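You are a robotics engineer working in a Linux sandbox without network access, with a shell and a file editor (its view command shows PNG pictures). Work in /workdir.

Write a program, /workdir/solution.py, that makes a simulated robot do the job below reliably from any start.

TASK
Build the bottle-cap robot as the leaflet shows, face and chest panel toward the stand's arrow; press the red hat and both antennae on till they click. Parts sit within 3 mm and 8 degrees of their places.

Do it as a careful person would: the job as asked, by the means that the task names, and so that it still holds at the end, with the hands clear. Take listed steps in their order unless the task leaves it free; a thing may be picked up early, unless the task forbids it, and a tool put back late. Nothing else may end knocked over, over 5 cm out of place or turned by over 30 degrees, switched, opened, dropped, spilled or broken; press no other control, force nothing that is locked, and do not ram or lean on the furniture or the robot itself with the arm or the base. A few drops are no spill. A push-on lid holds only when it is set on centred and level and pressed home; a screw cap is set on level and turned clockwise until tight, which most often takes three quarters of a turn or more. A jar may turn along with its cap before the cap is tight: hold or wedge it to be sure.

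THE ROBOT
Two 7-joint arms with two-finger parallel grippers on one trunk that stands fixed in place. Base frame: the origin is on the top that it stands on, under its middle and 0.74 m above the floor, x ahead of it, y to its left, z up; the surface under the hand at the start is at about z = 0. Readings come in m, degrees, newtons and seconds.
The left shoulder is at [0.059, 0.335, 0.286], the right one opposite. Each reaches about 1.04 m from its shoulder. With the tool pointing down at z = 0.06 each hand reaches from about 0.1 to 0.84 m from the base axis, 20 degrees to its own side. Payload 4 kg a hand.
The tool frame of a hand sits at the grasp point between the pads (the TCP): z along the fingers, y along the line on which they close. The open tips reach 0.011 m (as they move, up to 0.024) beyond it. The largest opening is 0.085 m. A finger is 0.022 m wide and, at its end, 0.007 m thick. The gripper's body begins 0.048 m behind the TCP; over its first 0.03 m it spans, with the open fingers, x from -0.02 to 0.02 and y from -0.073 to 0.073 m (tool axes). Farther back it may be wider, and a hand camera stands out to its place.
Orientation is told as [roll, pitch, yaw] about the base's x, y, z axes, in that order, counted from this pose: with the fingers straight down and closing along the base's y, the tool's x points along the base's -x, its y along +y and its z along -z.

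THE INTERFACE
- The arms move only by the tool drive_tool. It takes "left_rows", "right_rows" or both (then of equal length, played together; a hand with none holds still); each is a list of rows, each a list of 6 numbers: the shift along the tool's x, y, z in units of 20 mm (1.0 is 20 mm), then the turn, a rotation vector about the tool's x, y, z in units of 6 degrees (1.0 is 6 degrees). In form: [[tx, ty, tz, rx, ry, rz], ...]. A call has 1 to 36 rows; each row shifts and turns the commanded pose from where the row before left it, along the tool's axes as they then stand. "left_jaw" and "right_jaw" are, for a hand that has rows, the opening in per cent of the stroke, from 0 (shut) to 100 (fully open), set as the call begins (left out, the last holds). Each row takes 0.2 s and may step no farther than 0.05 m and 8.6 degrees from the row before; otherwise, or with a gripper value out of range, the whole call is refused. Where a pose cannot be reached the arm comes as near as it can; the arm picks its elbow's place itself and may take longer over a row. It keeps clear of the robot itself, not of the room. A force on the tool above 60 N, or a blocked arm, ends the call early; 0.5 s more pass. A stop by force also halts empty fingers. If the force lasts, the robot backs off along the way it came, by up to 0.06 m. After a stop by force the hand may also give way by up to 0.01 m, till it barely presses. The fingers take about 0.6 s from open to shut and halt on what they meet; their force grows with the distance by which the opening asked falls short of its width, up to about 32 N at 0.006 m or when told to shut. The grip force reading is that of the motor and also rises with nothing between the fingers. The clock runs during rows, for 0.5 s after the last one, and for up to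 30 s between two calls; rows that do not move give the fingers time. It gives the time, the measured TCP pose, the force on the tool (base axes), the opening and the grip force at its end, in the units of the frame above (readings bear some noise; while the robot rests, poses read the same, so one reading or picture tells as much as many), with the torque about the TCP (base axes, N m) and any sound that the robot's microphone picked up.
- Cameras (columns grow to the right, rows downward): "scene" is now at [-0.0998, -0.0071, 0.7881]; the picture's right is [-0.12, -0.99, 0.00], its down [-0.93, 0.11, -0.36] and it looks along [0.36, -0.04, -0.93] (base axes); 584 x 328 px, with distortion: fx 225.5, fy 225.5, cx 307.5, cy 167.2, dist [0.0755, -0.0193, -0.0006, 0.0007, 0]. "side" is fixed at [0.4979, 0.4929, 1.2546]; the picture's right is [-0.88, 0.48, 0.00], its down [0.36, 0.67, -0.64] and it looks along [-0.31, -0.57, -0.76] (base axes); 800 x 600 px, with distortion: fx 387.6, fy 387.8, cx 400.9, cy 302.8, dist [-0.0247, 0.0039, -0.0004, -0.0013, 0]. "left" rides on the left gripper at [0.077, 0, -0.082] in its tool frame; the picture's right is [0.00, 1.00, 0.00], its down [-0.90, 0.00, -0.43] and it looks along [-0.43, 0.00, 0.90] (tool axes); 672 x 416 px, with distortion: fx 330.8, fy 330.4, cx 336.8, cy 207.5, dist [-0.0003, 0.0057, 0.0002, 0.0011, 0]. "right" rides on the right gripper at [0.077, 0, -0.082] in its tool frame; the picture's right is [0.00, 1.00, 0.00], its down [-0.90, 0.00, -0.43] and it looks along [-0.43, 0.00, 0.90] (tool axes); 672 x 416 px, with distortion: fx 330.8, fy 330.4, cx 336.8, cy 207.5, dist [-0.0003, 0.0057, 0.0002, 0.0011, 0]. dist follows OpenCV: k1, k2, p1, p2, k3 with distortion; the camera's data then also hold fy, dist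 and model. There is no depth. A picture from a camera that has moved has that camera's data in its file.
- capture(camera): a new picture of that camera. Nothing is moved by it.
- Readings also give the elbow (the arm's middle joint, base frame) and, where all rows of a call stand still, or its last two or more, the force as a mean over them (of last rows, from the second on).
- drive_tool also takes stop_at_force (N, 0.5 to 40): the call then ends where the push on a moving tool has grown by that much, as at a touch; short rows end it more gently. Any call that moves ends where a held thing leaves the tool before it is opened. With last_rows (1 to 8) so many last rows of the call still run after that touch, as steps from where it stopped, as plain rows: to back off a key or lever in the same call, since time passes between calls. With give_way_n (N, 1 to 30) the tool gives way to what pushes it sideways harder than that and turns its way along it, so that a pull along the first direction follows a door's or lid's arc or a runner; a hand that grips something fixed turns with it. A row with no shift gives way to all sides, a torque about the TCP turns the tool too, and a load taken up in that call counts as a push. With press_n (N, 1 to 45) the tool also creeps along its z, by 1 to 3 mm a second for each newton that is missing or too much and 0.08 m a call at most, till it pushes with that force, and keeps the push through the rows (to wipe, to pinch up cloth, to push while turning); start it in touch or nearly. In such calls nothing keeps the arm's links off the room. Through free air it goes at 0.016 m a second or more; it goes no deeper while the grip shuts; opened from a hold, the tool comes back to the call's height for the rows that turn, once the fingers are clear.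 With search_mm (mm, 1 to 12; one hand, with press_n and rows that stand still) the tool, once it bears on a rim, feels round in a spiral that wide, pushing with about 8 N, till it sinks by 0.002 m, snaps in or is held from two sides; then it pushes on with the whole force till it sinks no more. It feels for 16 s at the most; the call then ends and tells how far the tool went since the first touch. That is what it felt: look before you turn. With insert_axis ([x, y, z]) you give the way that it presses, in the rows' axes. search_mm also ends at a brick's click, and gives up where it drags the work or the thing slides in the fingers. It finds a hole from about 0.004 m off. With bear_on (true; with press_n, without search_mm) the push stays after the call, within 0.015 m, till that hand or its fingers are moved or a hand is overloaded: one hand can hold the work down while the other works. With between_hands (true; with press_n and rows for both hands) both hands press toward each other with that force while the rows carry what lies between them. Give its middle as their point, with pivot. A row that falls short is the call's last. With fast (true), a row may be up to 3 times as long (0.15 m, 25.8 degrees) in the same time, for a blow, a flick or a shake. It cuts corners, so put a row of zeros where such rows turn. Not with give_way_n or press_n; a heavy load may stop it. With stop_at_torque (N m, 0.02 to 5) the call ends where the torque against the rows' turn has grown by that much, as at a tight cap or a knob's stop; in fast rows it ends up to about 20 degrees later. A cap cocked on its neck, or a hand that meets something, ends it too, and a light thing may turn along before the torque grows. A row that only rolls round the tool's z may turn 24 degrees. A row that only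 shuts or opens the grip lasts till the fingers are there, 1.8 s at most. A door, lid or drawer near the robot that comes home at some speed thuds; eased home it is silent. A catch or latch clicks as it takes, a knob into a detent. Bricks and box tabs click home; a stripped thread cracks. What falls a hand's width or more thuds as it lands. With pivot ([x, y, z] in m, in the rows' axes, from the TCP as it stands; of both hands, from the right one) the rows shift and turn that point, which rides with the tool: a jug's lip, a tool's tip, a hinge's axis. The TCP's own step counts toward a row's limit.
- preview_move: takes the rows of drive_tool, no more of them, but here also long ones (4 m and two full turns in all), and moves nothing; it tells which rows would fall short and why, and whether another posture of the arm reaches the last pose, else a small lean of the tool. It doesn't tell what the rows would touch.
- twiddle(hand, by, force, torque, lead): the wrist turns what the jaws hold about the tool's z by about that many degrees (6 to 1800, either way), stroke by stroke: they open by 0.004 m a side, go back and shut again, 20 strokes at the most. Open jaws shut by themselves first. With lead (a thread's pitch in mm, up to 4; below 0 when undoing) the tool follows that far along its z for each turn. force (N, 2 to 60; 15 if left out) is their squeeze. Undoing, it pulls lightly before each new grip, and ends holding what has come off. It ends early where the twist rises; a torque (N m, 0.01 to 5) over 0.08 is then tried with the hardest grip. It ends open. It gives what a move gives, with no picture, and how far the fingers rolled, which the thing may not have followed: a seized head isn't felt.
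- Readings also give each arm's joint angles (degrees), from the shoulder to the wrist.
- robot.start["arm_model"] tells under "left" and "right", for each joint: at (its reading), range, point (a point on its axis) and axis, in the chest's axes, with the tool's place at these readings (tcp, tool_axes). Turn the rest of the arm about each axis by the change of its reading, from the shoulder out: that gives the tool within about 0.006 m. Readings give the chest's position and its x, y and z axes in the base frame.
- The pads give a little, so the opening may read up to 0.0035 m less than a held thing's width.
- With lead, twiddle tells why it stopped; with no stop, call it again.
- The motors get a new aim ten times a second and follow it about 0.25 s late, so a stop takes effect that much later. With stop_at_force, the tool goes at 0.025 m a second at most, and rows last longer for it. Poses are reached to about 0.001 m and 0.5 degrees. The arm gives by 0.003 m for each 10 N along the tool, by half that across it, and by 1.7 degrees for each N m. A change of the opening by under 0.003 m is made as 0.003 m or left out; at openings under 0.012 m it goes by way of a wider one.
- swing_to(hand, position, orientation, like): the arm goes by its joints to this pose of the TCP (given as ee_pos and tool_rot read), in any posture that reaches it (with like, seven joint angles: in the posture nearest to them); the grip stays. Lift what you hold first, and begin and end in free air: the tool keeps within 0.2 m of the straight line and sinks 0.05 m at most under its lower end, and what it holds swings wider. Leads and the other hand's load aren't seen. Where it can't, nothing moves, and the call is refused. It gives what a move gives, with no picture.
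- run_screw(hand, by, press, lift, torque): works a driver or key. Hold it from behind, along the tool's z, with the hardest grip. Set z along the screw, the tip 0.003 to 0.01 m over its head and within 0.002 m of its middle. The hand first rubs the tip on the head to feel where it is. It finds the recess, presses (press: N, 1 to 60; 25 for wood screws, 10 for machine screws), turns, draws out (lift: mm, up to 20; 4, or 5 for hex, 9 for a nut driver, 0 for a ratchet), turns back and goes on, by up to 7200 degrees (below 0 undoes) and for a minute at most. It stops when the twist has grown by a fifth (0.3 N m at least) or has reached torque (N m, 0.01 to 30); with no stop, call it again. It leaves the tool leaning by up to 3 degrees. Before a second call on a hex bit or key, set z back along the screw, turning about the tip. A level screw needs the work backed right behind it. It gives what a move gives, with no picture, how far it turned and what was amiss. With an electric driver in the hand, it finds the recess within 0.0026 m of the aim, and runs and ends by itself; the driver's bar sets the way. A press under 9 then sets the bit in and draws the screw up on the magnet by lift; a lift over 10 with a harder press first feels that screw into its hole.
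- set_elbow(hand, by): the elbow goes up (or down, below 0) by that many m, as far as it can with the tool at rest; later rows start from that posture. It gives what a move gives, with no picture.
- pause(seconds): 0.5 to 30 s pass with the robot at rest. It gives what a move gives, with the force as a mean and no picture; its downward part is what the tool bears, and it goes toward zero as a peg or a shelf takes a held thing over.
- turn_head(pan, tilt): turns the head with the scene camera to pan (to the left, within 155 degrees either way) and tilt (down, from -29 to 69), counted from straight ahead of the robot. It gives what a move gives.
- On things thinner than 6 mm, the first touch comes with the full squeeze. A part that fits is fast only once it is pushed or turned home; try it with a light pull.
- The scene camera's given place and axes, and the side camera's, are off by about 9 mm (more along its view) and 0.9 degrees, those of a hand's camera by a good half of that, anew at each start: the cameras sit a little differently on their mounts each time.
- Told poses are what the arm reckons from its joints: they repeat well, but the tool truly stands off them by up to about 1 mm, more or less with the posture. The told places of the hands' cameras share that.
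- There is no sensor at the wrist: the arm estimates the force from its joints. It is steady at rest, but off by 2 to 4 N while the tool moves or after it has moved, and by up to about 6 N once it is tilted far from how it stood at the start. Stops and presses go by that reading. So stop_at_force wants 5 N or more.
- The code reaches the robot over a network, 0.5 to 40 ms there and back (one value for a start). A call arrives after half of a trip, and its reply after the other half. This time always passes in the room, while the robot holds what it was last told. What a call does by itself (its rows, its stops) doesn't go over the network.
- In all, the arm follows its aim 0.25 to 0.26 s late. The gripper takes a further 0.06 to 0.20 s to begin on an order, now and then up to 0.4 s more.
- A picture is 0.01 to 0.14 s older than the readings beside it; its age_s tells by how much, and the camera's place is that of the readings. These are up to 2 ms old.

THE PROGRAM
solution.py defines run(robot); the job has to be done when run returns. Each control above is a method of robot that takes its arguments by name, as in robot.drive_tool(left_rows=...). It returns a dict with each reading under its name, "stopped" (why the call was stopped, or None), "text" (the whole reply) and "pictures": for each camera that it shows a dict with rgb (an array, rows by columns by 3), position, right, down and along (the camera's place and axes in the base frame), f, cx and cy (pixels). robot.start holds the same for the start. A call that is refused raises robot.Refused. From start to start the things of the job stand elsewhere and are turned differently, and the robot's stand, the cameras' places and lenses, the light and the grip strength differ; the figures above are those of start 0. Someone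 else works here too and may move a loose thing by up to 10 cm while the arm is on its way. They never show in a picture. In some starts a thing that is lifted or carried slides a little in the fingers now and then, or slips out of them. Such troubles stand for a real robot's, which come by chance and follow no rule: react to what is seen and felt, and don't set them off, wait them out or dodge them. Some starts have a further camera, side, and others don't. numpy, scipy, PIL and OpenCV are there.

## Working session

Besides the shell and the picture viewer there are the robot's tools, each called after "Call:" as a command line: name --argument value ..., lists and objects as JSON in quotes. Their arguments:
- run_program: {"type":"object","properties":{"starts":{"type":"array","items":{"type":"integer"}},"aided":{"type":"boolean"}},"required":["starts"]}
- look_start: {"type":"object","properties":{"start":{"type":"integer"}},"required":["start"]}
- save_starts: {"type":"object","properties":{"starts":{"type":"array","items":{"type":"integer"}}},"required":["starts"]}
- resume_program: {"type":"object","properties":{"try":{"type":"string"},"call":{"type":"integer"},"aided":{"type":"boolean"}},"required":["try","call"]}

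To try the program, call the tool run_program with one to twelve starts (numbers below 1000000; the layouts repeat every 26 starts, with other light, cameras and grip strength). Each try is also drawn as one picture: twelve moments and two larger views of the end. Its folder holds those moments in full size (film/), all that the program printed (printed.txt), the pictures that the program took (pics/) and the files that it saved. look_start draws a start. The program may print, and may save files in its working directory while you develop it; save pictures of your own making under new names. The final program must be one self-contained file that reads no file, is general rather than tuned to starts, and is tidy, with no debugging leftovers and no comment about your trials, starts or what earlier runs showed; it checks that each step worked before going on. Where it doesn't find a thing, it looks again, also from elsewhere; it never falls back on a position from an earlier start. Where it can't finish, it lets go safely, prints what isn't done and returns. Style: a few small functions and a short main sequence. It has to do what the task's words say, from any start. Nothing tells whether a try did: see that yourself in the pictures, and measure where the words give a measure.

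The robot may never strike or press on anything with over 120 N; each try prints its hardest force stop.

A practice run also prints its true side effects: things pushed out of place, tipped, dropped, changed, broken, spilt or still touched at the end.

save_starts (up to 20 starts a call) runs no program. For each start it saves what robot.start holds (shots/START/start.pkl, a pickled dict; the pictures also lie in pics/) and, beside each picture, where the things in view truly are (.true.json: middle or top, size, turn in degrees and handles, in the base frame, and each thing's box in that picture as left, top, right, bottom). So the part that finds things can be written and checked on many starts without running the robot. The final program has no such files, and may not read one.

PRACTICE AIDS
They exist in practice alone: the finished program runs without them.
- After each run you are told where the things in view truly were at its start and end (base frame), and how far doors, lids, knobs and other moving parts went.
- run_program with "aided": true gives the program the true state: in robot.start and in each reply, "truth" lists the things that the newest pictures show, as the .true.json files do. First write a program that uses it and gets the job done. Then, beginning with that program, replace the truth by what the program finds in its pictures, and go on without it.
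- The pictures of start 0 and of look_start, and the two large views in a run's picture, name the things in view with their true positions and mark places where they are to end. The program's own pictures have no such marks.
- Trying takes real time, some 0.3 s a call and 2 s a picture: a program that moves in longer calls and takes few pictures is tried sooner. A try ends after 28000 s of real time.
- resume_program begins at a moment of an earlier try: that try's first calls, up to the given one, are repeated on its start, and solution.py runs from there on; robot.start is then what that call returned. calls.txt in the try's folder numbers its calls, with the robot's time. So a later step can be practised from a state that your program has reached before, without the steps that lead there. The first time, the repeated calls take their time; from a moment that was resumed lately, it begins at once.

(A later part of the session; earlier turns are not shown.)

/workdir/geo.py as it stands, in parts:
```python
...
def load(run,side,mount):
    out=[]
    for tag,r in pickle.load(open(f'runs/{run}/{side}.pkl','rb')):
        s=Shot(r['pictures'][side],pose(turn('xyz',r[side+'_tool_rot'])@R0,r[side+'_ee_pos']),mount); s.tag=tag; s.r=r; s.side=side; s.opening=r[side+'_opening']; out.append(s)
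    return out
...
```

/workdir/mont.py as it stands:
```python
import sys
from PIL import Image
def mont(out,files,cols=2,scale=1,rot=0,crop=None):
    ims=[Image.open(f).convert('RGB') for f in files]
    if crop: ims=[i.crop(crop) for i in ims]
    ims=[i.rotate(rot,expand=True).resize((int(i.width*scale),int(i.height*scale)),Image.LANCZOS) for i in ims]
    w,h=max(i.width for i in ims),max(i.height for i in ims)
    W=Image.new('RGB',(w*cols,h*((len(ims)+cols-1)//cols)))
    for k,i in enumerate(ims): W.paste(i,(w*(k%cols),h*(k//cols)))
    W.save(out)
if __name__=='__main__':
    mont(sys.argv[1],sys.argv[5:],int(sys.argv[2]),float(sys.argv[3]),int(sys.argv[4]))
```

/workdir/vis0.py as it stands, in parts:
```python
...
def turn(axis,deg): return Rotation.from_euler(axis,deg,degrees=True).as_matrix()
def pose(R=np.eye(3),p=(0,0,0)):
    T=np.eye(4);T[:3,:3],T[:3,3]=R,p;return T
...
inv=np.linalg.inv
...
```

View /workdir/runs/008_start0/film.png

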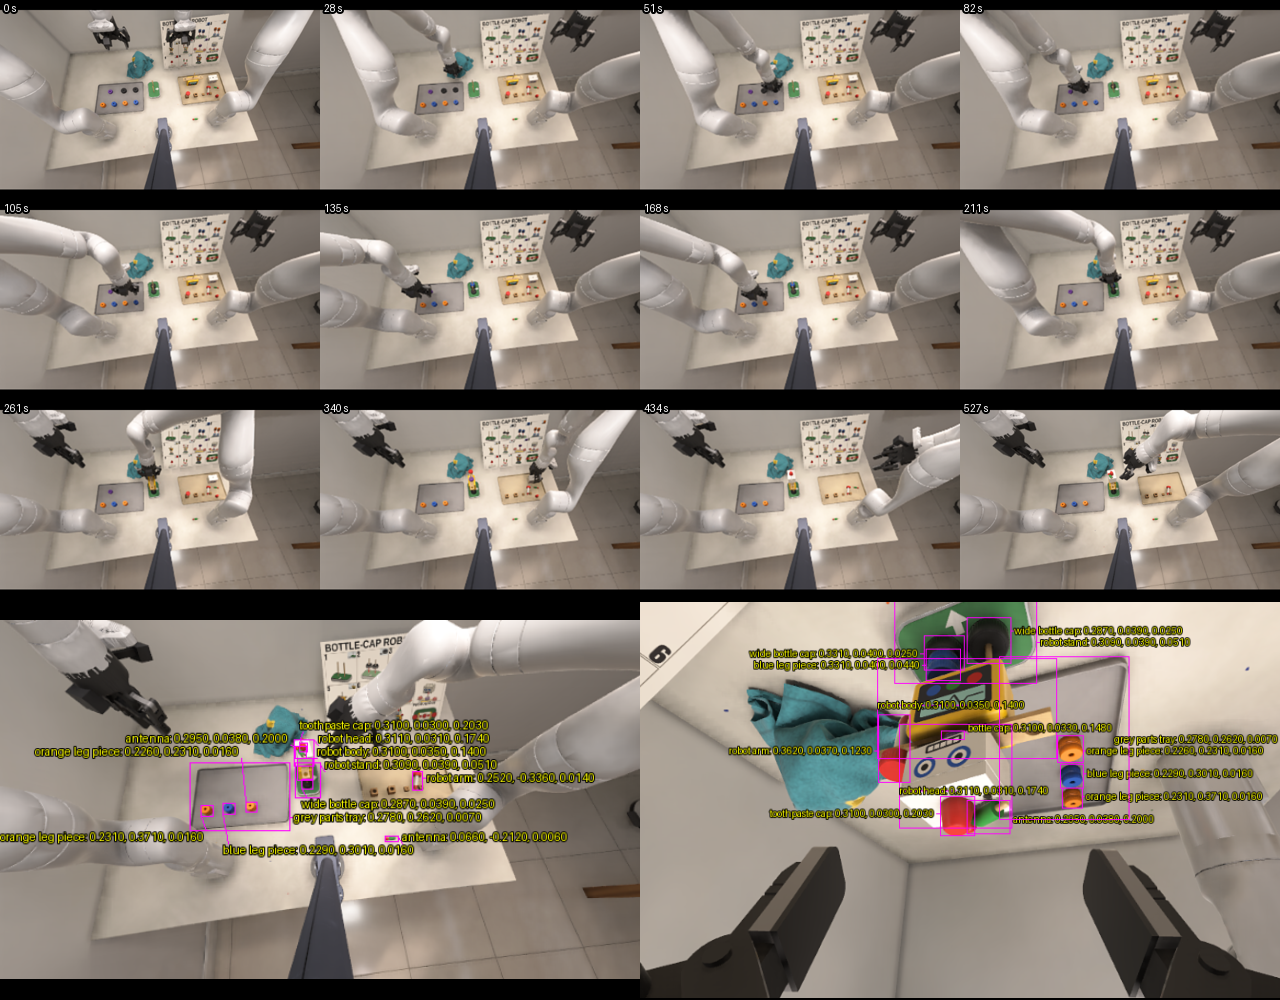

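```bash
cd /workdir && sed -e "s/\[\"[a-z]* joints allow a turn[^\"]*\"//" runs/008_start0/printed.txt | awk '/^(left|right) (go|swing)/{sub(/\[[ 0-9-]+\] None/,"");} {print}' | sed -n 141,260p | grep -v "swing" | cut -c1-210
```

```text
right go [0.3293 0.037  0.1747] -> [0.3293 0.0371 0.1742] [0.0, -0.2, -179.6]  [0.9, -0.9, 0.1] 0.0421 245.2 []
right go [0.3293 0.0369 0.1712] -> [0.3294 0.0373 0.1708] [-0.1, -0.2, -179.6]  [2.1, 0.7, 0.8] 0.0421 246.2 []
   rest hover [0.3294 0.0373 0.1711] [-0.1, -0.2, -179.6] [2.11, 0.71, 0.76] 0.0421 []
right go [0.3293 0.0369 0.1632] -> [0.3292 0.037  0.1664] [-0.1, -0.2, -179.6]  [0.9, -2.0, 6.4] 0.0421 249.8 []
   rest in [0.3293 0.0371 0.1664] [-0.1, -0.2, -179.6] [0.85, -1.87, 6.32] 0.0421 []
right go [0.3293 0.0369 0.1672] -> [0.3292 0.0369 0.1668] [-0.1, -0.2, -179.6]  [1.6, -0.6, 0.6] 0.0421 252.6 []
   press 8 {'search_mm': 4, 'insert_axis': [0.0, 0.0, 1.0]} [0.3295 0.0391 0.1414] [0.0, 0.4, 1.2] 257.6 , 'the right tool went since the first touch: [0.0002, 0.0018, -0.025]', 'stopped in row 10 (right hand):
   rest searched [0.3297 0.0393 0.1414] [0.0, 0.1, -179.6] [-0.06, 0.44, 1.03] 0.0421 []
right go [0.3295 0.0391 0.1427] -> [0.3298 0.0392 0.1423] [0.0, 0.1, -179.6]  [-0.3, 0.6, -0.5] 0.0421 259.4 []
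   rest down [0.3298 0.0391 0.1422] [0.0, 0.1, -179.6] [-0.3, 0.66, -0.45] 0.0421 []
   jaw 62 0.0621 0.1 [-0.3, 0.7, 0.0] None
right go [0.3293 0.037  0.25  ] -> [0.3293 0.0373 0.2507] [-0.1, 0.1, -179.6]  [0.8, -0.7, 0.5] 0.0621 264.4 []
== arm
right go [ 0.2278 -0.1833  0.1073] -> [ 0.2276 -0.1831  0.1078] [0.0, 0.0, 150.1]  [0.7, -0.1, 1.7] 0.0439 269.1 []
right go [ 0.2278 -0.1833  0.0853] -> [ 0.2277 -0.1834  0.0856] [-0.1, 0.1, 150.1]  [1.9, 0.6, 0.2] 0.0439 269.8 []
right go [ 0.2279 -0.1832  0.077 ] -> [ 0.2273 -0.1838  0.0769] [-0.1, 0.1, 150.1]  [1.4, 0.5, 0.0] 0.0439 270.9 []
   jaw 0 0.0276 32.3 [1.4, 0.4, 0.3] None
right go [ 0.2278 -0.1833  0.27  ] -> [ 0.2269 -0.184   0.27  ] [-0.1, 0.1, 150.1]  [1.5, 0.5, -0.3] 0.0276 275.4 []
right go [0.3605 0.0372 0.2363] -> [0.3604 0.0374 0.2368] [0.1, -0.1, 179.9]  [0.9, 1.1, 0.3] 0.0276 278.5 []
right go [0.3605 0.0372 0.2243] -> [0.3601 0.0367 0.2242] [0.2, -0.2, 179.9]  [1.2, 0.6, 1.5] 0.0276 279.6 []
right go [0.3609 0.0377 0.2204] -> [0.361  0.0376 0.2202] [0.2, -0.2, 179.9]  [1.6, -0.5, -0.3] 0.0276 280.5 []
   rest hover [0.361  0.0377 0.2204] [0.2, -0.1, 179.9] [1.57, -0.45, -0.31] 0.0276 []
right go [0.3609 0.0377 0.2124] -> [0.3611 0.038  0.2124] [0.2, -0.1, 180.0]  [2.3, 0.7, 0.8] 0.0276 284.1 []
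   rest in [0.3612 0.038  0.2125] [0.1, -0.1, 179.9] [2.27, 0.81, 0.8] 0.0276 []
right go [0.3609 0.0377 0.1658] -> [0.3608 0.0376 0.1652] [0.2, -0.2, 179.9]  [2.3, -0.6, 0.9] 0.0276 288.1 []
   rest down [0.361  0.0378 0.1657] [0.1, -0.1, 179.9] [2.24, -0.63, 0.88] 0.0276 []
   jaw 44 0.0444 0.1 [2.2, -0.7, 1.0] None
right go [0.3605 0.0372 0.27  ] -> [0.3608 0.0367 0.2703] [-0.1, 0.1, 180.0]  [0.7, -0.2, 0.6] 0.0444 293.2 []
== neck
left go [0.3286 0.3339 0.0573] -> [0.328  0.3339 0.0567] [0.1, -0.2, 179.9]  [-0.9, 1.2, 1.4] 0.0465 301.9 []
left go [0.3286 0.3339 0.0353] -> [0.3286 0.3338 0.0348] [0.1, -0.2, 179.9]  [0.2, 0.1, 2.1] 0.0465 302.6 []
left go [0.3286 0.334  0.0278] -> [0.3285 0.3341 0.0272] [0.1, -0.2, 179.9]  [-0.2, 0.9, 2.8] 0.0465 303.5 []
   jaw 0 0.0299 31.6 [0.4, 0.5, 4.8] None
left go [0.3286 0.3339 0.27  ] -> [0.3281 0.3341 0.27  ] [0.1, -0.1, 179.9]  [-1.9, 0.8, -1.2] 0.0299 308.3 []
left go [0.3073 0.0369 0.2483] -> [0.307  0.0372 0.2478] [0.1, -0.3, 179.9]  [-0.1, 1.1, 1.4] 0.0299 312.2 []
left go [0.3073 0.0369 0.2363] -> [0.3072 0.0371 0.2362] [0.1, -0.2, 179.9]  [-0.6, -0.1, 0.1] 0.0299 313.3 []
left go [0.3074 0.0367 0.2324] -> [0.307  0.037  0.2322] [0.1, -0.2, 179.9]  [-0.4, 0.4, -0.4] 0.0299 314.2 []
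   rest hover [0.307  0.037  0.2325] [0.2, -0.2, 179.9] [-0.45, 0.4, -0.44] 0.0299 []
left go [0.3074 0.0367 0.2244] -> [0.3073 0.0367 0.2246] [0.2, -0.2, 179.9]  [-1.0, 0.3, -0.1] 0.0299 317.8 []
   rest in [0.3073 0.0367 0.2247] [0.2, -0.2, 179.9] [-1.09, 0.4, -0.01] 0.0299 []
left go [0.3074 0.0367 0.1658] -> [0.3074 0.0367 0.1661] [0.1, -0.2, 179.9]  [-0.4, 0.4, 2.3] 0.0299 322.4 []
   rest down [0.3076 0.0366 0.1661] [0.2, -0.2, 179.9] [-0.35, 0.41, 1.95] 0.0299 []
   jaw 42 0.0421 0.1 [-0.2, 0.3, 1.8] None
left go [0.3073 0.0369 0.27  ] -> [0.3074 0.0371 0.2707] [0.0, 0.1, 179.9]  [1.1, 0.8, 0.4] 0.0421 327.4 []
== head
right go [ 0.3342 -0.3827  0.0757] -> [ 0.3345 -0.3822  0.0756] [0.2, -0.2, 90.8]  [1.5, -0.2, -0.6] 0.0623 338.2 []
right go [ 0.3342 -0.3827  0.0537] -> [ 0.334  -0.3827  0.054 ] [0.1, -0.2, 90.8]  [1.4, 0.4, 1.1] 0.0623 338.9 []
right go [ 0.3344 -0.3827  0.0454] -> [ 0.3346 -0.3829  0.045 ] [0.1, -0.2, 90.8]  [0.4, 1.1, -0.3] 0.0623 340.0 []
   jaw 0 0.0421 31.7 [0.3, 0.5, 0.0] None
right go [ 0.3342 -0.3827  0.3   ] -> [ 0.3346 -0.3822  0.3006] [0.1, -0.2, 90.8]  [1.4, 0.9, 0.4] 0.0421 345.2 []
right go [0.3073 0.0369 0.2667] -> [0.3068 0.0366 0.2669] [-0.1, 0.1, -179.6]  [1.2, -0.8, 0.8] 0.0421 349.5 []
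right go [0.3073 0.0369 0.2547] -> [0.3072 0.0371 0.2545] [-0.1, 0.1, -179.6]  [0.8, -0.5, 0.6] 0.0421 350.8 []
right go [0.3074 0.0367 0.2509] -> [0.3071 0.0362 0.2509] [-0.1, 0.1, -179.6]  [1.3, 0.5, 0.3] 0.0421 351.7 []
   rest hover [0.3071 0.0364 0.2511] [-0.1, 0.1, -179.6] [1.28, 0.49, 0.36] 0.0421 []
right go [0.3074 0.0367 0.2429] -> [0.3073 0.0364 0.2427] [-0.1, 0.1, -179.6]  [2.0, -1.0, 0.3] 0.0421 355.3 []
   rest in [0.3072 0.0364 0.243 ] [-0.1, 0.1, -179.6] [1.97, -1.0, 0.25] 0.0421 []
right go [0.3074 0.0367 0.1962] -> [0.3076 0.0365 0.1958] [-0.1, 0.1, -179.6]  [1.8, -0.3, 0.8] 0.0421 359.3 []
   rest down [0.3076 0.0366 0.1961] [-0.1, 0.1, -179.6] [1.76, -0.28, 0.82] 0.0421 []
   jaw 62 0.0623 0.0 [1.6, -0.3, 1.0] None
right go [0.3073 0.0369 0.3   ] -> [0.3075 0.0364 0.3002] [-0.2, 0.1, -179.6]  [1.5, 0.6, 0.0] 0.0623 364.3 []
== hat
right go [ 0.213  -0.3906  0.0609] -> [ 0.2122 -0.3903  0.0609] [0.2, -22.2, 158.0]  [1.1, 1.0, 0.7] 0.0384 370.9 []
right go [ 0.213  -0.3906  0.0309] -> [ 0.2132 -0.3902  0.0307] [0.2, -22.0, 158.0]  [0.8, 1.4, 1.2] 0.0384 373.0 []
   jaw 0 0.0196 31.4 [0.7, 1.4, 1.2] None
right go [ 0.213  -0.3906  0.3109] -> [ 0.213  -0.3901  0.3121] [0.2, -21.9, 158.0]  [1.1, 0.6, 0.0] 0.0196 377.8 []
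right go [0.3154 0.0369 0.2519] -> [0.3156 0.0372 0.2519] [0.1, -21.8, 179.8]  [1.3, 1.0, 0.9] 0.0196 382.5 []
right go [0.3154 0.0369 0.2399] -> [0.3152 0.0371 0.2396] [0.2, -21.9, 179.7]  [0.9, 1.2, 0.7] 0.0196 383.8 []
right go [0.3155 0.0367 0.2363] -> [0.3154 0.0372 0.2365] [0.1, -21.8, 179.7]  [1.3, -0.4, 0.9] 0.0196 384.7 []
   rest hover [0.3154 0.0372 0.2365] [0.1, -21.8, 179.7] [1.31, -0.48, 0.84] 0.0196 []
right go [0.3155 0.0367 0.2283] -> [0.3153 0.0365 0.2279] [0.2, -21.8, 179.7]  [2.3, 0.5, 0.7] 0.0196 388.3 []
   rest in [0.3154 0.0365 0.2282] [0.1, -21.8, 179.7] [2.39, 0.49, 0.76] 0.0196 []
right go [0.3155 0.0367 0.2214] -> [0.3156 0.0372 0.2229] [0.0, -21.8, 179.8]  [1.9, -0.1, 5.3] 0.0196 390.3 []
   rest down [0.3156 0.0372 0.223 ] [0.0, -21.8, 179.8] [1.98, -0.07, 5.25] 0.0196 []
   jaw 40 0.0405 0.1 [1.9, -0.3, 0.8] None
right go [0.3154 0.0369 0.3   ] -> [0.315  0.0369 0.3001] [0.1, -21.7, 179.7]  [1.2, 1.3, 0.3] 0.0405 395.6 []
   jaw 0 0.0 22.0 [1.0, -1.1, 0.9] None
right go [0.3073 0.0369 0.245 ] -> [0.3071 0.0369 0.245 ] [0.0, -0.2, -180.0]  [1.3, -0.8, 0.5] 0.0 401.1 []
   press 6 {} [0.3072 0.037  0.2376] [1.1, 1.3, 5.6] 403.6 ]
   rest  [0.3072 0.037  0.2376] [-0.2, 0.0, -179.9] [1.05, 1.34, 5.6] 0.0 []
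   press 12 {} [0.3073 0.0379 0.2362] [0.0, -0.2, 12.3] 407.2 , 'heard: snap']
   rest  [0.3073 0.0379 0.2362] [-0.4, 0.1, -179.9] [0.02, -0.23, 12.14] 0.0 []
   press 20 {} [0.3076 0.0393 0.2362] [-1.6, -0.2, 19.7] 410.9 ]
   rest  [0.3077 0.0393 0.2362] [-0.7, 0.2, -179.9] [-1.54, -0.17, 19.64] 0.0 []
   press 30 {} [0.3082 0.0406 0.2361] [-1.8, -0.1, 29.3] 414.4 ]
   rest  [0.3083 0.0406 0.2361] [-1.1, 0.4, -179.8] [-1.68, -0.12, 29.39] 0.0 []
   press 40 {} [0.3082 0.0426 0.2358] [-3.2, 0.7, 39.5] 418.1 ]
   rest  [0.3083 0.0425 0.2358] [-1.5, 0.6, -179.8] [-3.12, 0.58, 39.44] 0.0 []
right go [0.3073 0.0369 0.3   ] -> [0.3069 0.0325 0.2764] [-0.1, 0.0, -179.8]  [0.6, -0.2, -0.5] 0.0 420.1 []
   jaw 60 0.06 0.0 [0.2, 0.1, 0.4] None
== antenna
right go [ 0.268  -0.4038  0.0585] -> [ 0.268  -0.4033  0.0583] [0.0, 45.1, -111.1]  [-2.4, -1.2, 1.0] 0.0253 435.7 []
right go [ 0.268  -0.4038  0.0365] -> [ 0.2681 -0.4039  0.0366] [0.0, 45.1, -111.1]  [-1.3, -1.1, 2.0] 0.0253 437.4 []
right go [ 0.2678 -0.4038  0.0284] -> [ 0.268  -0.404   0.0288] [0.0, 45.0, -111.1]  [0.0, -1.3, 2.1] 0.0253 438.9 []
   rest  [ 0.2679 -0.4039  0.0289] [0.0, 45.0, -111.1] [0.09, -1.29, 2.06] 0.0253 []
   jaw 0 0.012 32.2 [0.0, -1.1, 3.1] None
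[-0.0002 -0.0001  0.0005]
right go [ 0.268  -0.4038  0.3285] -> [ 0.268  -0.4037  0.3288] [-0.1, 45.1, -111.2]  [-1.3, -0.5, 2.5] 0.012 445.2 []
right go [0.2664 0.0369 0.2439] -> [0.2663 0.0363 0.2439] [-0.3, -44.9, 0.2]  [1.7, -2.4, 1.1] 0.012 455.1 []
right go [0.2664 0.0369 0.2319] -> [0.2661 0.0369 0.2319] [-0.3, -44.9, 0.2]  [0.6, -2.5, 1.8] 0.0115 456.3 []
right go [0.2667 0.0369 0.2279] -> [0.2662 0.0366 0.2281] [-0.3, -44.9, 0.2]  [1.9, -2.6, 0.9] 0.0115 457.2 []
   rest hover [0.2661 0.0367 0.2283] [-0.3, -44.9, 0.2] [1.94, -2.56, 1.0] 0.0115 []
right go [0.2667 0.0369 0.2199] -> [0.266  0.037  0.2227] [0.2, -45.3, -0.1]  [0.7, -3.0, 6.8] 0.0115 461.0 []
   rest in [0.2665 0.0375 0.2228] [0.1, -45.2, 0.0] [0.45, -2.71, 5.77] 0.0115 []
right go [0.2667 0.0369 0.2239] -> [0.2665 0.0369 0.2238] [0.0, -45.0, 0.1]  [0.4, -3.1, 1.5] 0.0115 463.8 []
   press 8 {'search_mm': 4, 'insert_axis': [0.7071067811865476, 1.232595164407831e-32, 0.7071067811865475]} [0.2647 0.0379 0.222 ] [1.1, -3.8, 8.5] 480.9 , 'the right tool went since the first touch: [-0.0007, 
   rest searched [0.2648 0.0379 0.2221] [0.7, -45.3, 0.2] [1.13, -3.76, 8.38] 0.0115 []
right go [0.2647 0.0379 0.2179] -> [0.2651 0.0381 0.2217] [0.7, -45.9, -0.4]  [0.9, -3.2, 14.8] 0.0115 482.9 []
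```

```bash
cd /workdir && python3 -c "
import pickle,cv2,numpy as np
L=pickle.load(open('runs/008_start0/left.pkl','rb'));R=pickle.load(open('runs/008_start0/right.pkl','rb'))
print([(i,t) for i,(t,r) in enumerate(L)]);print([(i,t) for i,(t,r) in enumerate(R)])
ims=[L[i][1]['pictures']['left']['rgb'] for i in (1,3,9)]+[R[i][1]['pictures']['right']['rgb'] for i in (1,5,9,-13,-12,-9,-8,-7,-6,-5,-3,-2)]
ims=[cv2.resize(i[::-1,::-1,::-1],None,fx=.9,fy=.9) for i in ims]
cv2.imwrite('v/a.png',np.vstack([np.hstack(ims[k:k+3]) for k in range(0,15,3)]))
"
```

```text
[(0, 'grasp'), (1, 'hover'), (2, 'down'), (3, 'after'), (4, 'grasp'), (5, 'hover'), (6, 'down'), (7, 'after'), (8, 'grasp'), (9, 'hover'), (10, 'down'), (11, 'after'), (12, 'grasp'), (13, 'hover'), (14, 'down'), (15, 'after'), (16, 'grasp'), (17, 'hover'), (18, 'down'), (19, 'after'), (20, 'grasp'), (21, 'hover'), (22, 'down'), (23, 'after'), (24, 'grasp'), (25, 'hover'), (26, 'down'), (27, 'after')]
[(0, 'grasp'), (1, 'hover'), (2, 'blocked'), (3, 'down'), (4, 'after'), (5, 'grasp'), (6, 'hover'), (7, 'down'), (8, 'after'), (9, 'grasp'), (10, 'hover'), (11, 'down'), (12, 'after'), (13, 'hat'), (14, 'hover'), (15, 'down'), (16, 'after'), (17, 'hat done'), (18, 'ant'), (19, 'ant'), (20, 'hover'), (21, 'blocked'), (22, 'down'), (23, 'after'), (24, 'ant in'), (25, 'end')]
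```

View /workdir/v/a.png

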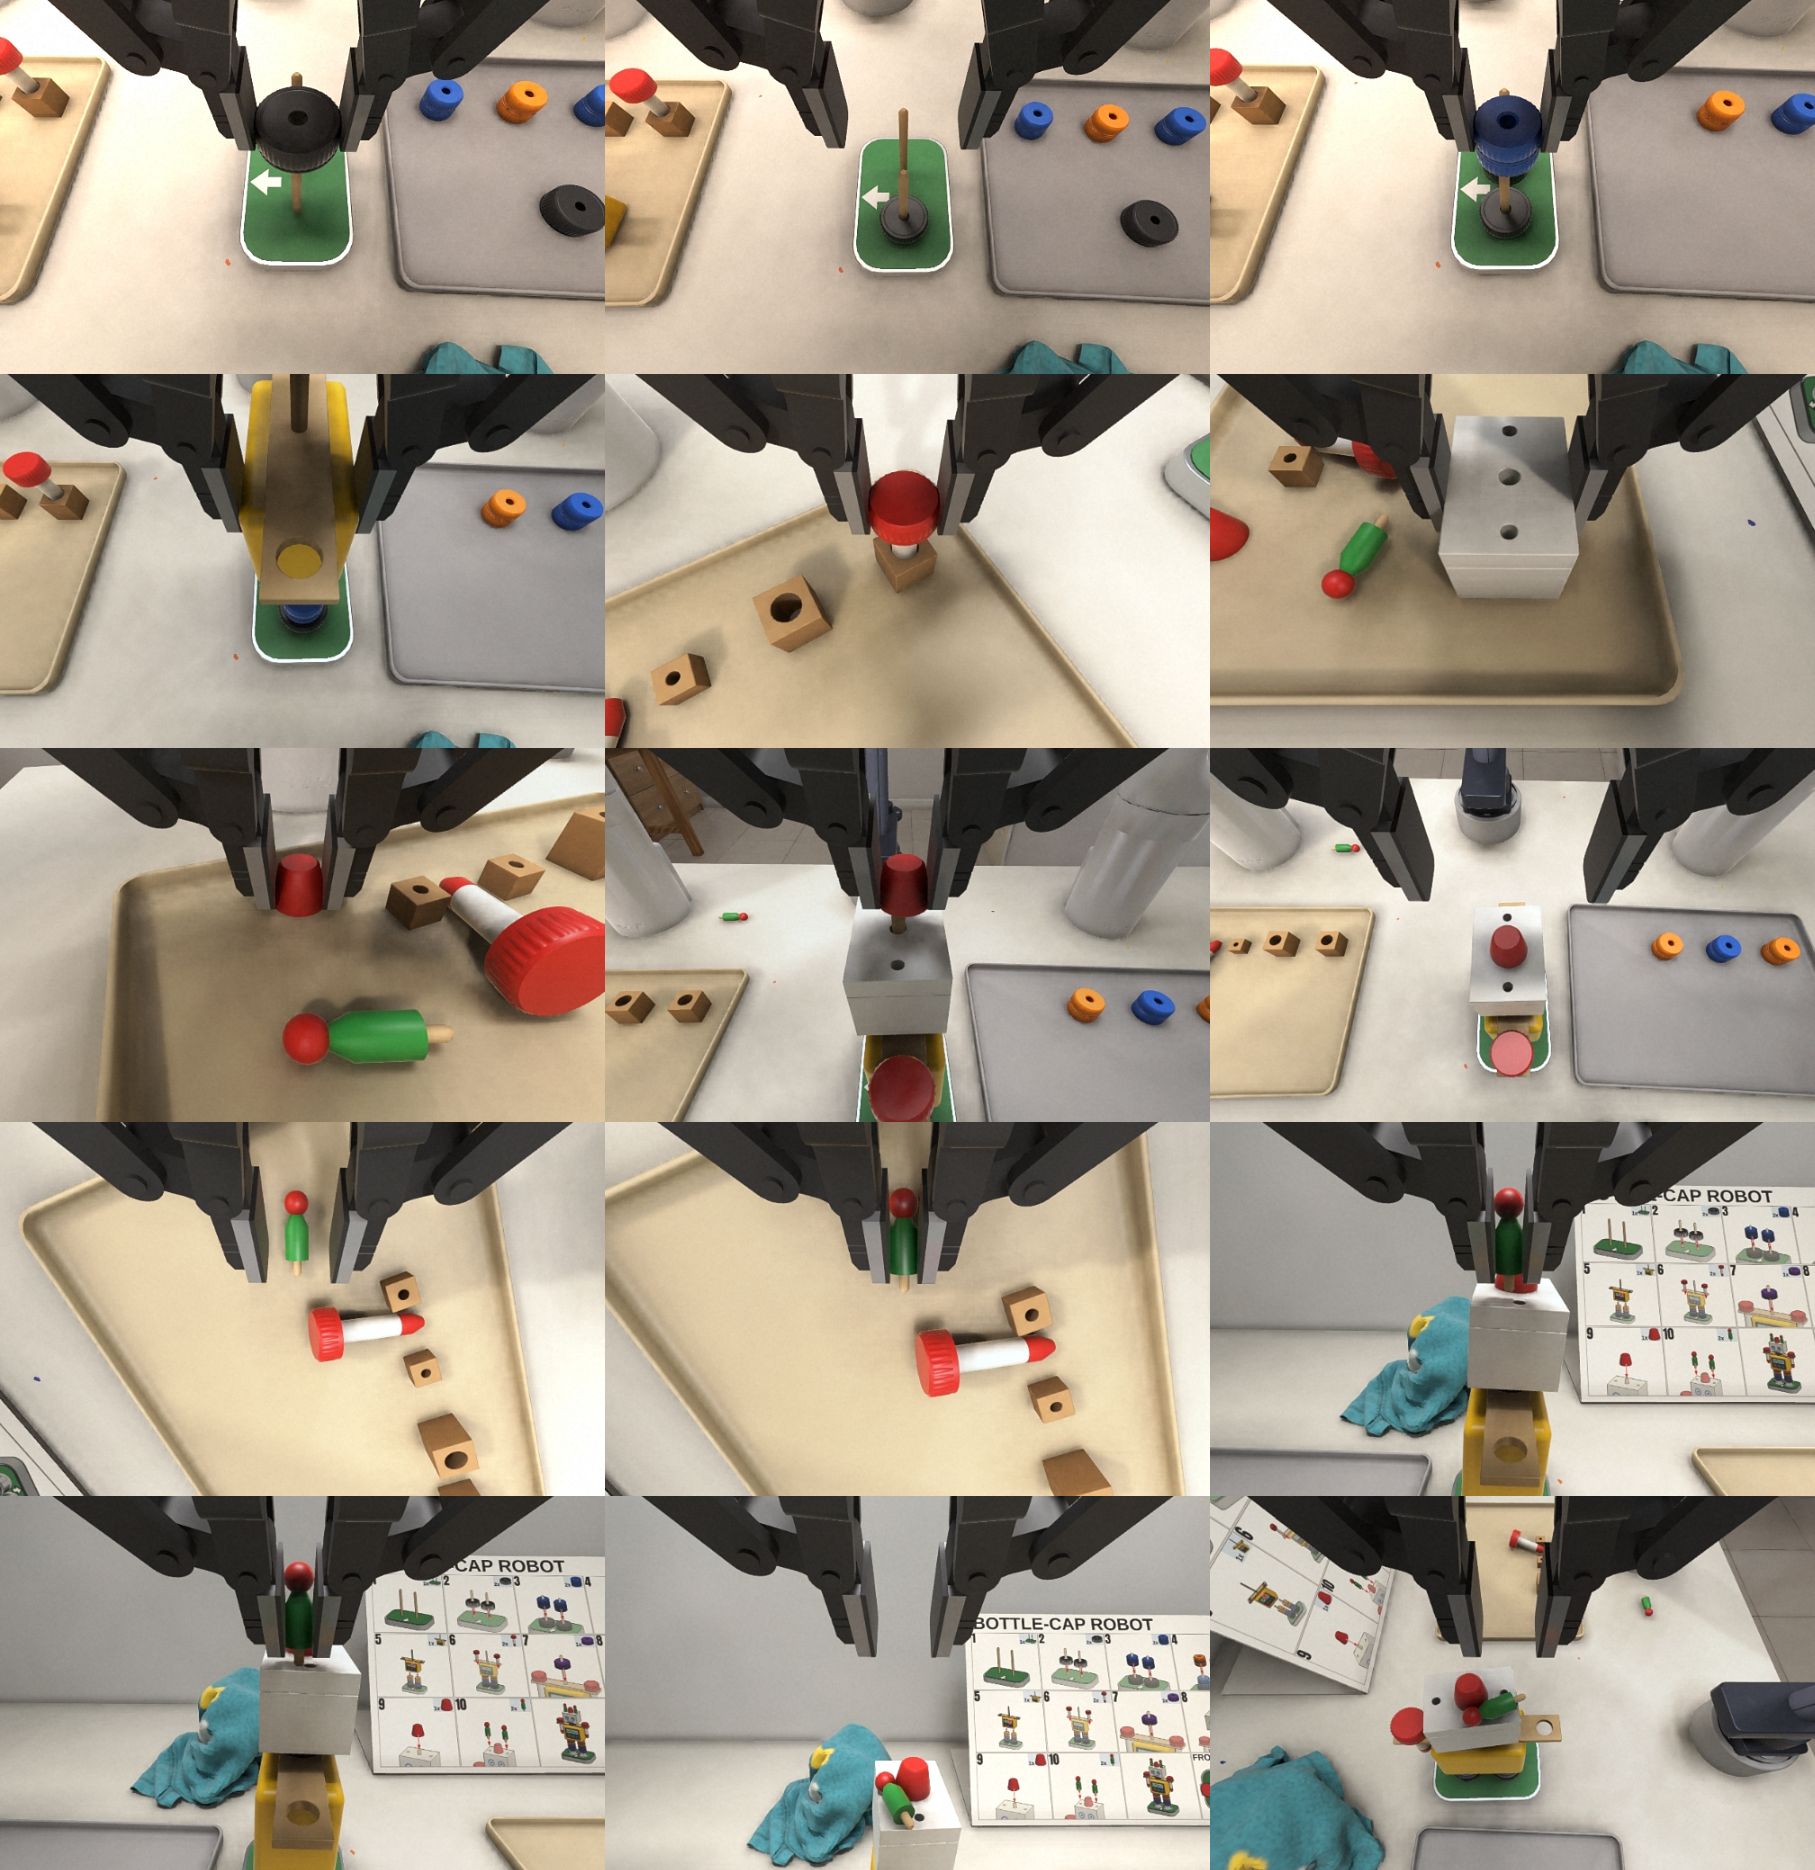

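```bash
cd /workdir
grep -m2 "stopped in row" runs/008_start0/printed.txt | cut -c100-600; grep "search_mm" runs/008_start0/printed.txt | cut -c100-700; df -h . | tail -1; nproc; python3 -c "
import pickle,numpy as np
from vis0 import *
R0=np.diag([-1.,1,-1])
for i in range(26):
    s=pickle.load(open(f'shots/{i}/start.pkl','rb'))
    o=[]
    for h in ('left','right'):
        p=s['pictures'][h]; T=pose(turn('xyz',s[h+'_tool_rot'])@R0,s[h+'_ee_pos']); C=pose(np.array([p['right'],p['down'],p['along']]).T,p['position'])
        N=inv(T)@C; o+=[(N[:3,3]*1000).round(1),N[:3,2].round(3),round(p['f']),p['rgb'].shape[:2]]
    print(i,*o,np.round(s['left_ee_pos'],2),np.round(s['right_ee_pos'],2),s['chest position'])
print({k:v for k,v in p.items() if k!='rgb'})
"
```

```text
 -48] stopped in row 20 (left hand): the force on the tool changed by as much as was asked; the commanded pose now lies on the row's line, as far along as the tool got [-1.1, 0.8, 3.2] 0.038 67.6 []
8 -53] stopped in row 20 (left hand): the force on the tool changed by as much as was asked; the commanded pose now lies on the row's line, as far along as the tool got [-0.5, 0.9, 3.0] 0.038 97.7 []
257.6 ["right joints allow a turn about the tool's z of: [180.0, -280.0]", 'the right tool went since the first touch: [0.0002, 0.0018, -0.025]', 'stopped in row 10 (right hand): it sank and bears again, or is held from two sides; the commanded pose is now the measured one']
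865475]} [0.2647 0.0379 0.222 ] [1.1, -3.8, 8.5] 480.9 ["right joints allow a turn about the tool's z of: [270.0, -130.0]", 'the right tool went since the first touch: [-0.0007, -0.0002, -0.0006]']
/dev/vda        252G  1.7G   80G   3% /
2
0 [ 77.1   0.1 -82.4] [-0.43   0.     0.903] 331 (416, 672) [ 77.1  -0.1 -82.2] [-0.431  0.001  0.902] 331 (416, 672) [0.42 0.18 0.3 ] [ 0.44 -0.14  0.26] [0.0001, 0.0001, 0.2857]
1 [ 76.7   0.2 -82.5] [-0.43   0.     0.903] 331 (416, 672) [ 76.8   0.1 -82.1] [-0.429  0.001  0.903] 331 (416, 672) [0.54 0.06 0.32] [ 0.51 -0.44  0.33] [0.0001, -0.0001, 0.2859]
2 [ 76.6  -0.3 -82.9] [-0.429  0.001  0.903] 331 (416, 672) [ 76.8  -0.2 -82.2] [-0.429  0.     0.903] 331 (416, 672) [0.54 0.06 0.29] [ 0.51 -0.48  0.27] [-0.0001, -0.0, 0.2858]
3 [ 76.3   0.2 -82.6] [-0.431 -0.001  0.902] 331 (416, 672) [ 76.7   0.1 -82.2] [-0.431 -0.001  0.902] 331 (416, 672) [ 0.38 -0.02  0.26] [ 0.42 -0.62  0.29] [0.0001, -0.0001, 0.2858]
4 [ 76.6  -0.5 -82.5] [-0.431  0.     0.902] 331 (416, 672) [ 76.9   0.  -81.9] [-0.432 -0.     0.902] 331 (416, 672) [ 0.37 -0.06  0.24] [ 0.46 -0.6   0.3 ] [0.0001, -0.0, 0.2857]
5 [ 77.1  -0.3 -82.4] [-0.43   0.003  0.903] 331 (416, 672) [ 76.9  -0.1 -82. ] [-0.43   0.003  0.903] 331 (416, 672) [0.4  0.23 0.3 ] [ 0.43 -0.16  0.31] [-0.0, -0.0001, 0.2858]
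6 [ 77.2  -0.1 -82.6] [-0.43  -0.001  0.903] 331 (416, 672) [ 77.1   0.1 -82.2] [-0.43  -0.001  0.903] 331 (416, 672) [ 0.54 -0.05  0.29] [ 0.42 -0.62  0.27] [-0.0001, 0.0, 0.2857]
7 [ 77.3  -0.1 -82.6] [-0.431 -0.     0.902] 331 (416, 672) [ 77.2  -0.2 -81.8] [-0.431  0.     0.902] 331 (416, 672) [0.48 0.25 0.34] [ 0.45 -0.09  0.3 ] [0.0, -0.0, 0.2859]
8 [ 76.4  -0.1 -82.6] [-0.431  0.001  0.902] 331 (416, 672) [ 76.8   0.3 -82.5] [-0.429  0.001  0.903] 331 (416, 672) [ 0.38 -0.    0.26] [ 0.45 -0.44  0.25] [-0.0001, 0.0, 0.2859]
9 [ 76.6   0.5 -82.7] [-0.428  0.     0.904] 331 (416, 672) [ 76.7   0.1 -82. ] [-0.428  0.     0.904] 331 (416, 672) [ 0.54 -0.05  0.29] [ 0.45 -0.6   0.25] [0.0001, -0.0001, 0.2856]
10 [ 76.4   0.3 -82.4] [-0.429 -0.     0.903] 331 (416, 672) [ 76.9   0.1 -82. ] [-0.43  -0.001  0.903] 331 (416, 672) [ 0.38 -0.01  0.26] [ 0.44 -0.49  0.26] [0.0001, 0.0001, 0.2857]
11 [ 77.1   0.  -82.7] [-0.431  0.001  0.903] 331 (416, 672) [ 77.2   0.4 -82.1] [-0.431  0.001  0.902] 331 (416, 672) [0.51 0.36 0.29] [ 0.45 -0.1   0.3 ] [-0.0, -0.0001, 0.2859]
12 [ 77.5  -0.4 -82.4] [-0.43   0.001  0.903] 331 (416, 672) [ 76.6  -0.3 -81.8] [-0.429  0.     0.903] 331 (416, 672) [ 0.54 -0.02  0.29] [ 0.4  -0.48  0.31] [0.0, -0.0001, 0.2859]
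13 [ 76.7  -0.3 -82.4] [-0.43   0.     0.903] 331 (416, 672) [ 76.8   0.1 -82.4] [-0.431 -0.     0.902] 331 (416, 672) [0.46 0.29 0.3 ] [ 0.45 -0.11  0.29] [0.0001, 0.0, 0.2859]
14 [ 76.6   0.2 -82.6] [-0.43   0.001  0.903] 331 (416, 672) [ 76.5   0.2 -81.8] [-0.429  0.002  0.903] 331 (416, 672) [0.44 0.33 0.31] [ 0.45 -0.08  0.32] [-0.0002, -0.0002, 0.286]
15 [ 76.9   0.4 -82.3] [-0.43   0.     0.903] 331 (416, 672) [ 77.2   0.1 -82.2] [-0.43   0.     0.903] 331 (416, 672) [0.46 0.29 0.34] [ 0.43 -0.15  0.25] [-0.0001, -0.0001, 0.2858]
16 [ 77.3   0.6 -82.4] [-0.43   0.001  0.903] 331 (416, 672) [ 76.8   0.  -82. ] [-0.43   0.001  0.903] 331 (416, 672) [0.47 0.28 0.29] [ 0.45 -0.11  0.27] [-0.0001, 0.0, 0.2856]
17 [ 77.   -0.2 -82.4] [-0.432 -0.001  0.902] 331 (416, 672) [ 76.9   0.  -82.2] [-0.432 -0.001  0.902] 331 (416, 672) [ 0.37 -0.06  0.25] [ 0.21 -0.78  0.28] [0.0001, -0.0001, 0.2859]
18 [ 76.6   0.4 -82.7] [-0.43   0.001  0.903] 331 (416, 672) [ 76.9   0.1 -82.2] [-0.43   0.001  0.903] 331 (416, 672) [ 0.37 -0.04  0.25] [ 0.48 -0.6   0.24] [-0.0, 0.0001, 0.2858]
19 [ 76.8   0.5 -82.5] [-0.43   0.001  0.903] 331 (416, 672) [ 77.    0.4 -82.3] [-0.43  -0.001  0.903] 331 (416, 672) [ 0.38 -0.    0.35] [ 0.51 -0.43  0.33] [-0.0, 0.0, 0.2859]
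20 [ 77.3  -0.2 -82.2] [-0.432  0.     0.902] 331 (416, 672) [ 78.4  -0.4 -81.3] [-0.432  0.     0.902] 331 (416, 672) [ 0.37 -0.06  0.25] [ 0.48 -0.58  0.26] [-0.0, -0.0, 0.2858]
21 [ 77.3   0.1 -82.3] [-0.43   0.     0.903] 331 (416, 672) [ 77.1   0.2 -81.6] [-0.431  0.     0.902] 331 (416, 672) [ 0.54 -0.07  0.29] [ 0.47 -0.58  0.26] [-0.0001, -0.0, 0.2859]
22 [ 77.2  -0.2 -82.6] [-0.43   0.     0.903] 331 (416, 672) [ 77.1  -0.3 -81.9] [-0.43  -0.001  0.903] 331 (416, 672) [ 0.38 -0.02  0.26] [ 0.42 -0.58  0.26] [-0.0, -0.0, 0.2857]
23 [ 77.5   0.1 -82.8] [-0.43  -0.002  0.903] 331 (416, 672) [ 77.1  -0.  -82.5] [-0.431 -0.001  0.903] 331 (416, 672) [ 0.38 -0.02  0.27] [ 0.46 -0.59  0.25] [-0.0001, 0.0, 0.2857]
24 [ 76.9  -0.5 -82.5] [-0.428  0.     0.904] 331 (416, 672) [ 76.6  -0.3 -82.2] [-0.428 -0.     0.904] 331 (416, 672) [0.51 0.37 0.26] [ 0.54 -0.08  0.29] [-0.0001, -0.0001, 0.2859]
25 [ 77.2   0.1 -82.8] [-0.431  0.001  0.902] 331 (416, 672) [ 77.1   0.  -82.2] [-0.431  0.001  0.902] 331 (416, 672) [ 0.54 -0.    0.35] [ 0.44 -0.47  0.26] [0.0, -0.0, 0.2858]
{'position': array([ 0.3624, -0.4658,  0.3404]), 'right': array([0.0026, 1.    , 0.0041]), 'down': array([ 0.9023, -0.0042,  0.4311]), 'along': array([ 0.4312,  0.0025, -0.9023]), 'f': 330.8, 'cx': 336.8, 'cy': 207.5, 'fy': 330.4, 'dist': array([-0.0003,  0.0057,  0.0002,  0.0011,  0.    ]), 'model': 'radial', 'age_s': 0.107}
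```

```bash
cd /workdir && ls shots/*/pics/*side.png | wc -l; python3 mont.py v/a.png 4 0.6 0 $(ls shots/*/pics/*side.png | head -12)
```

```text
9
```

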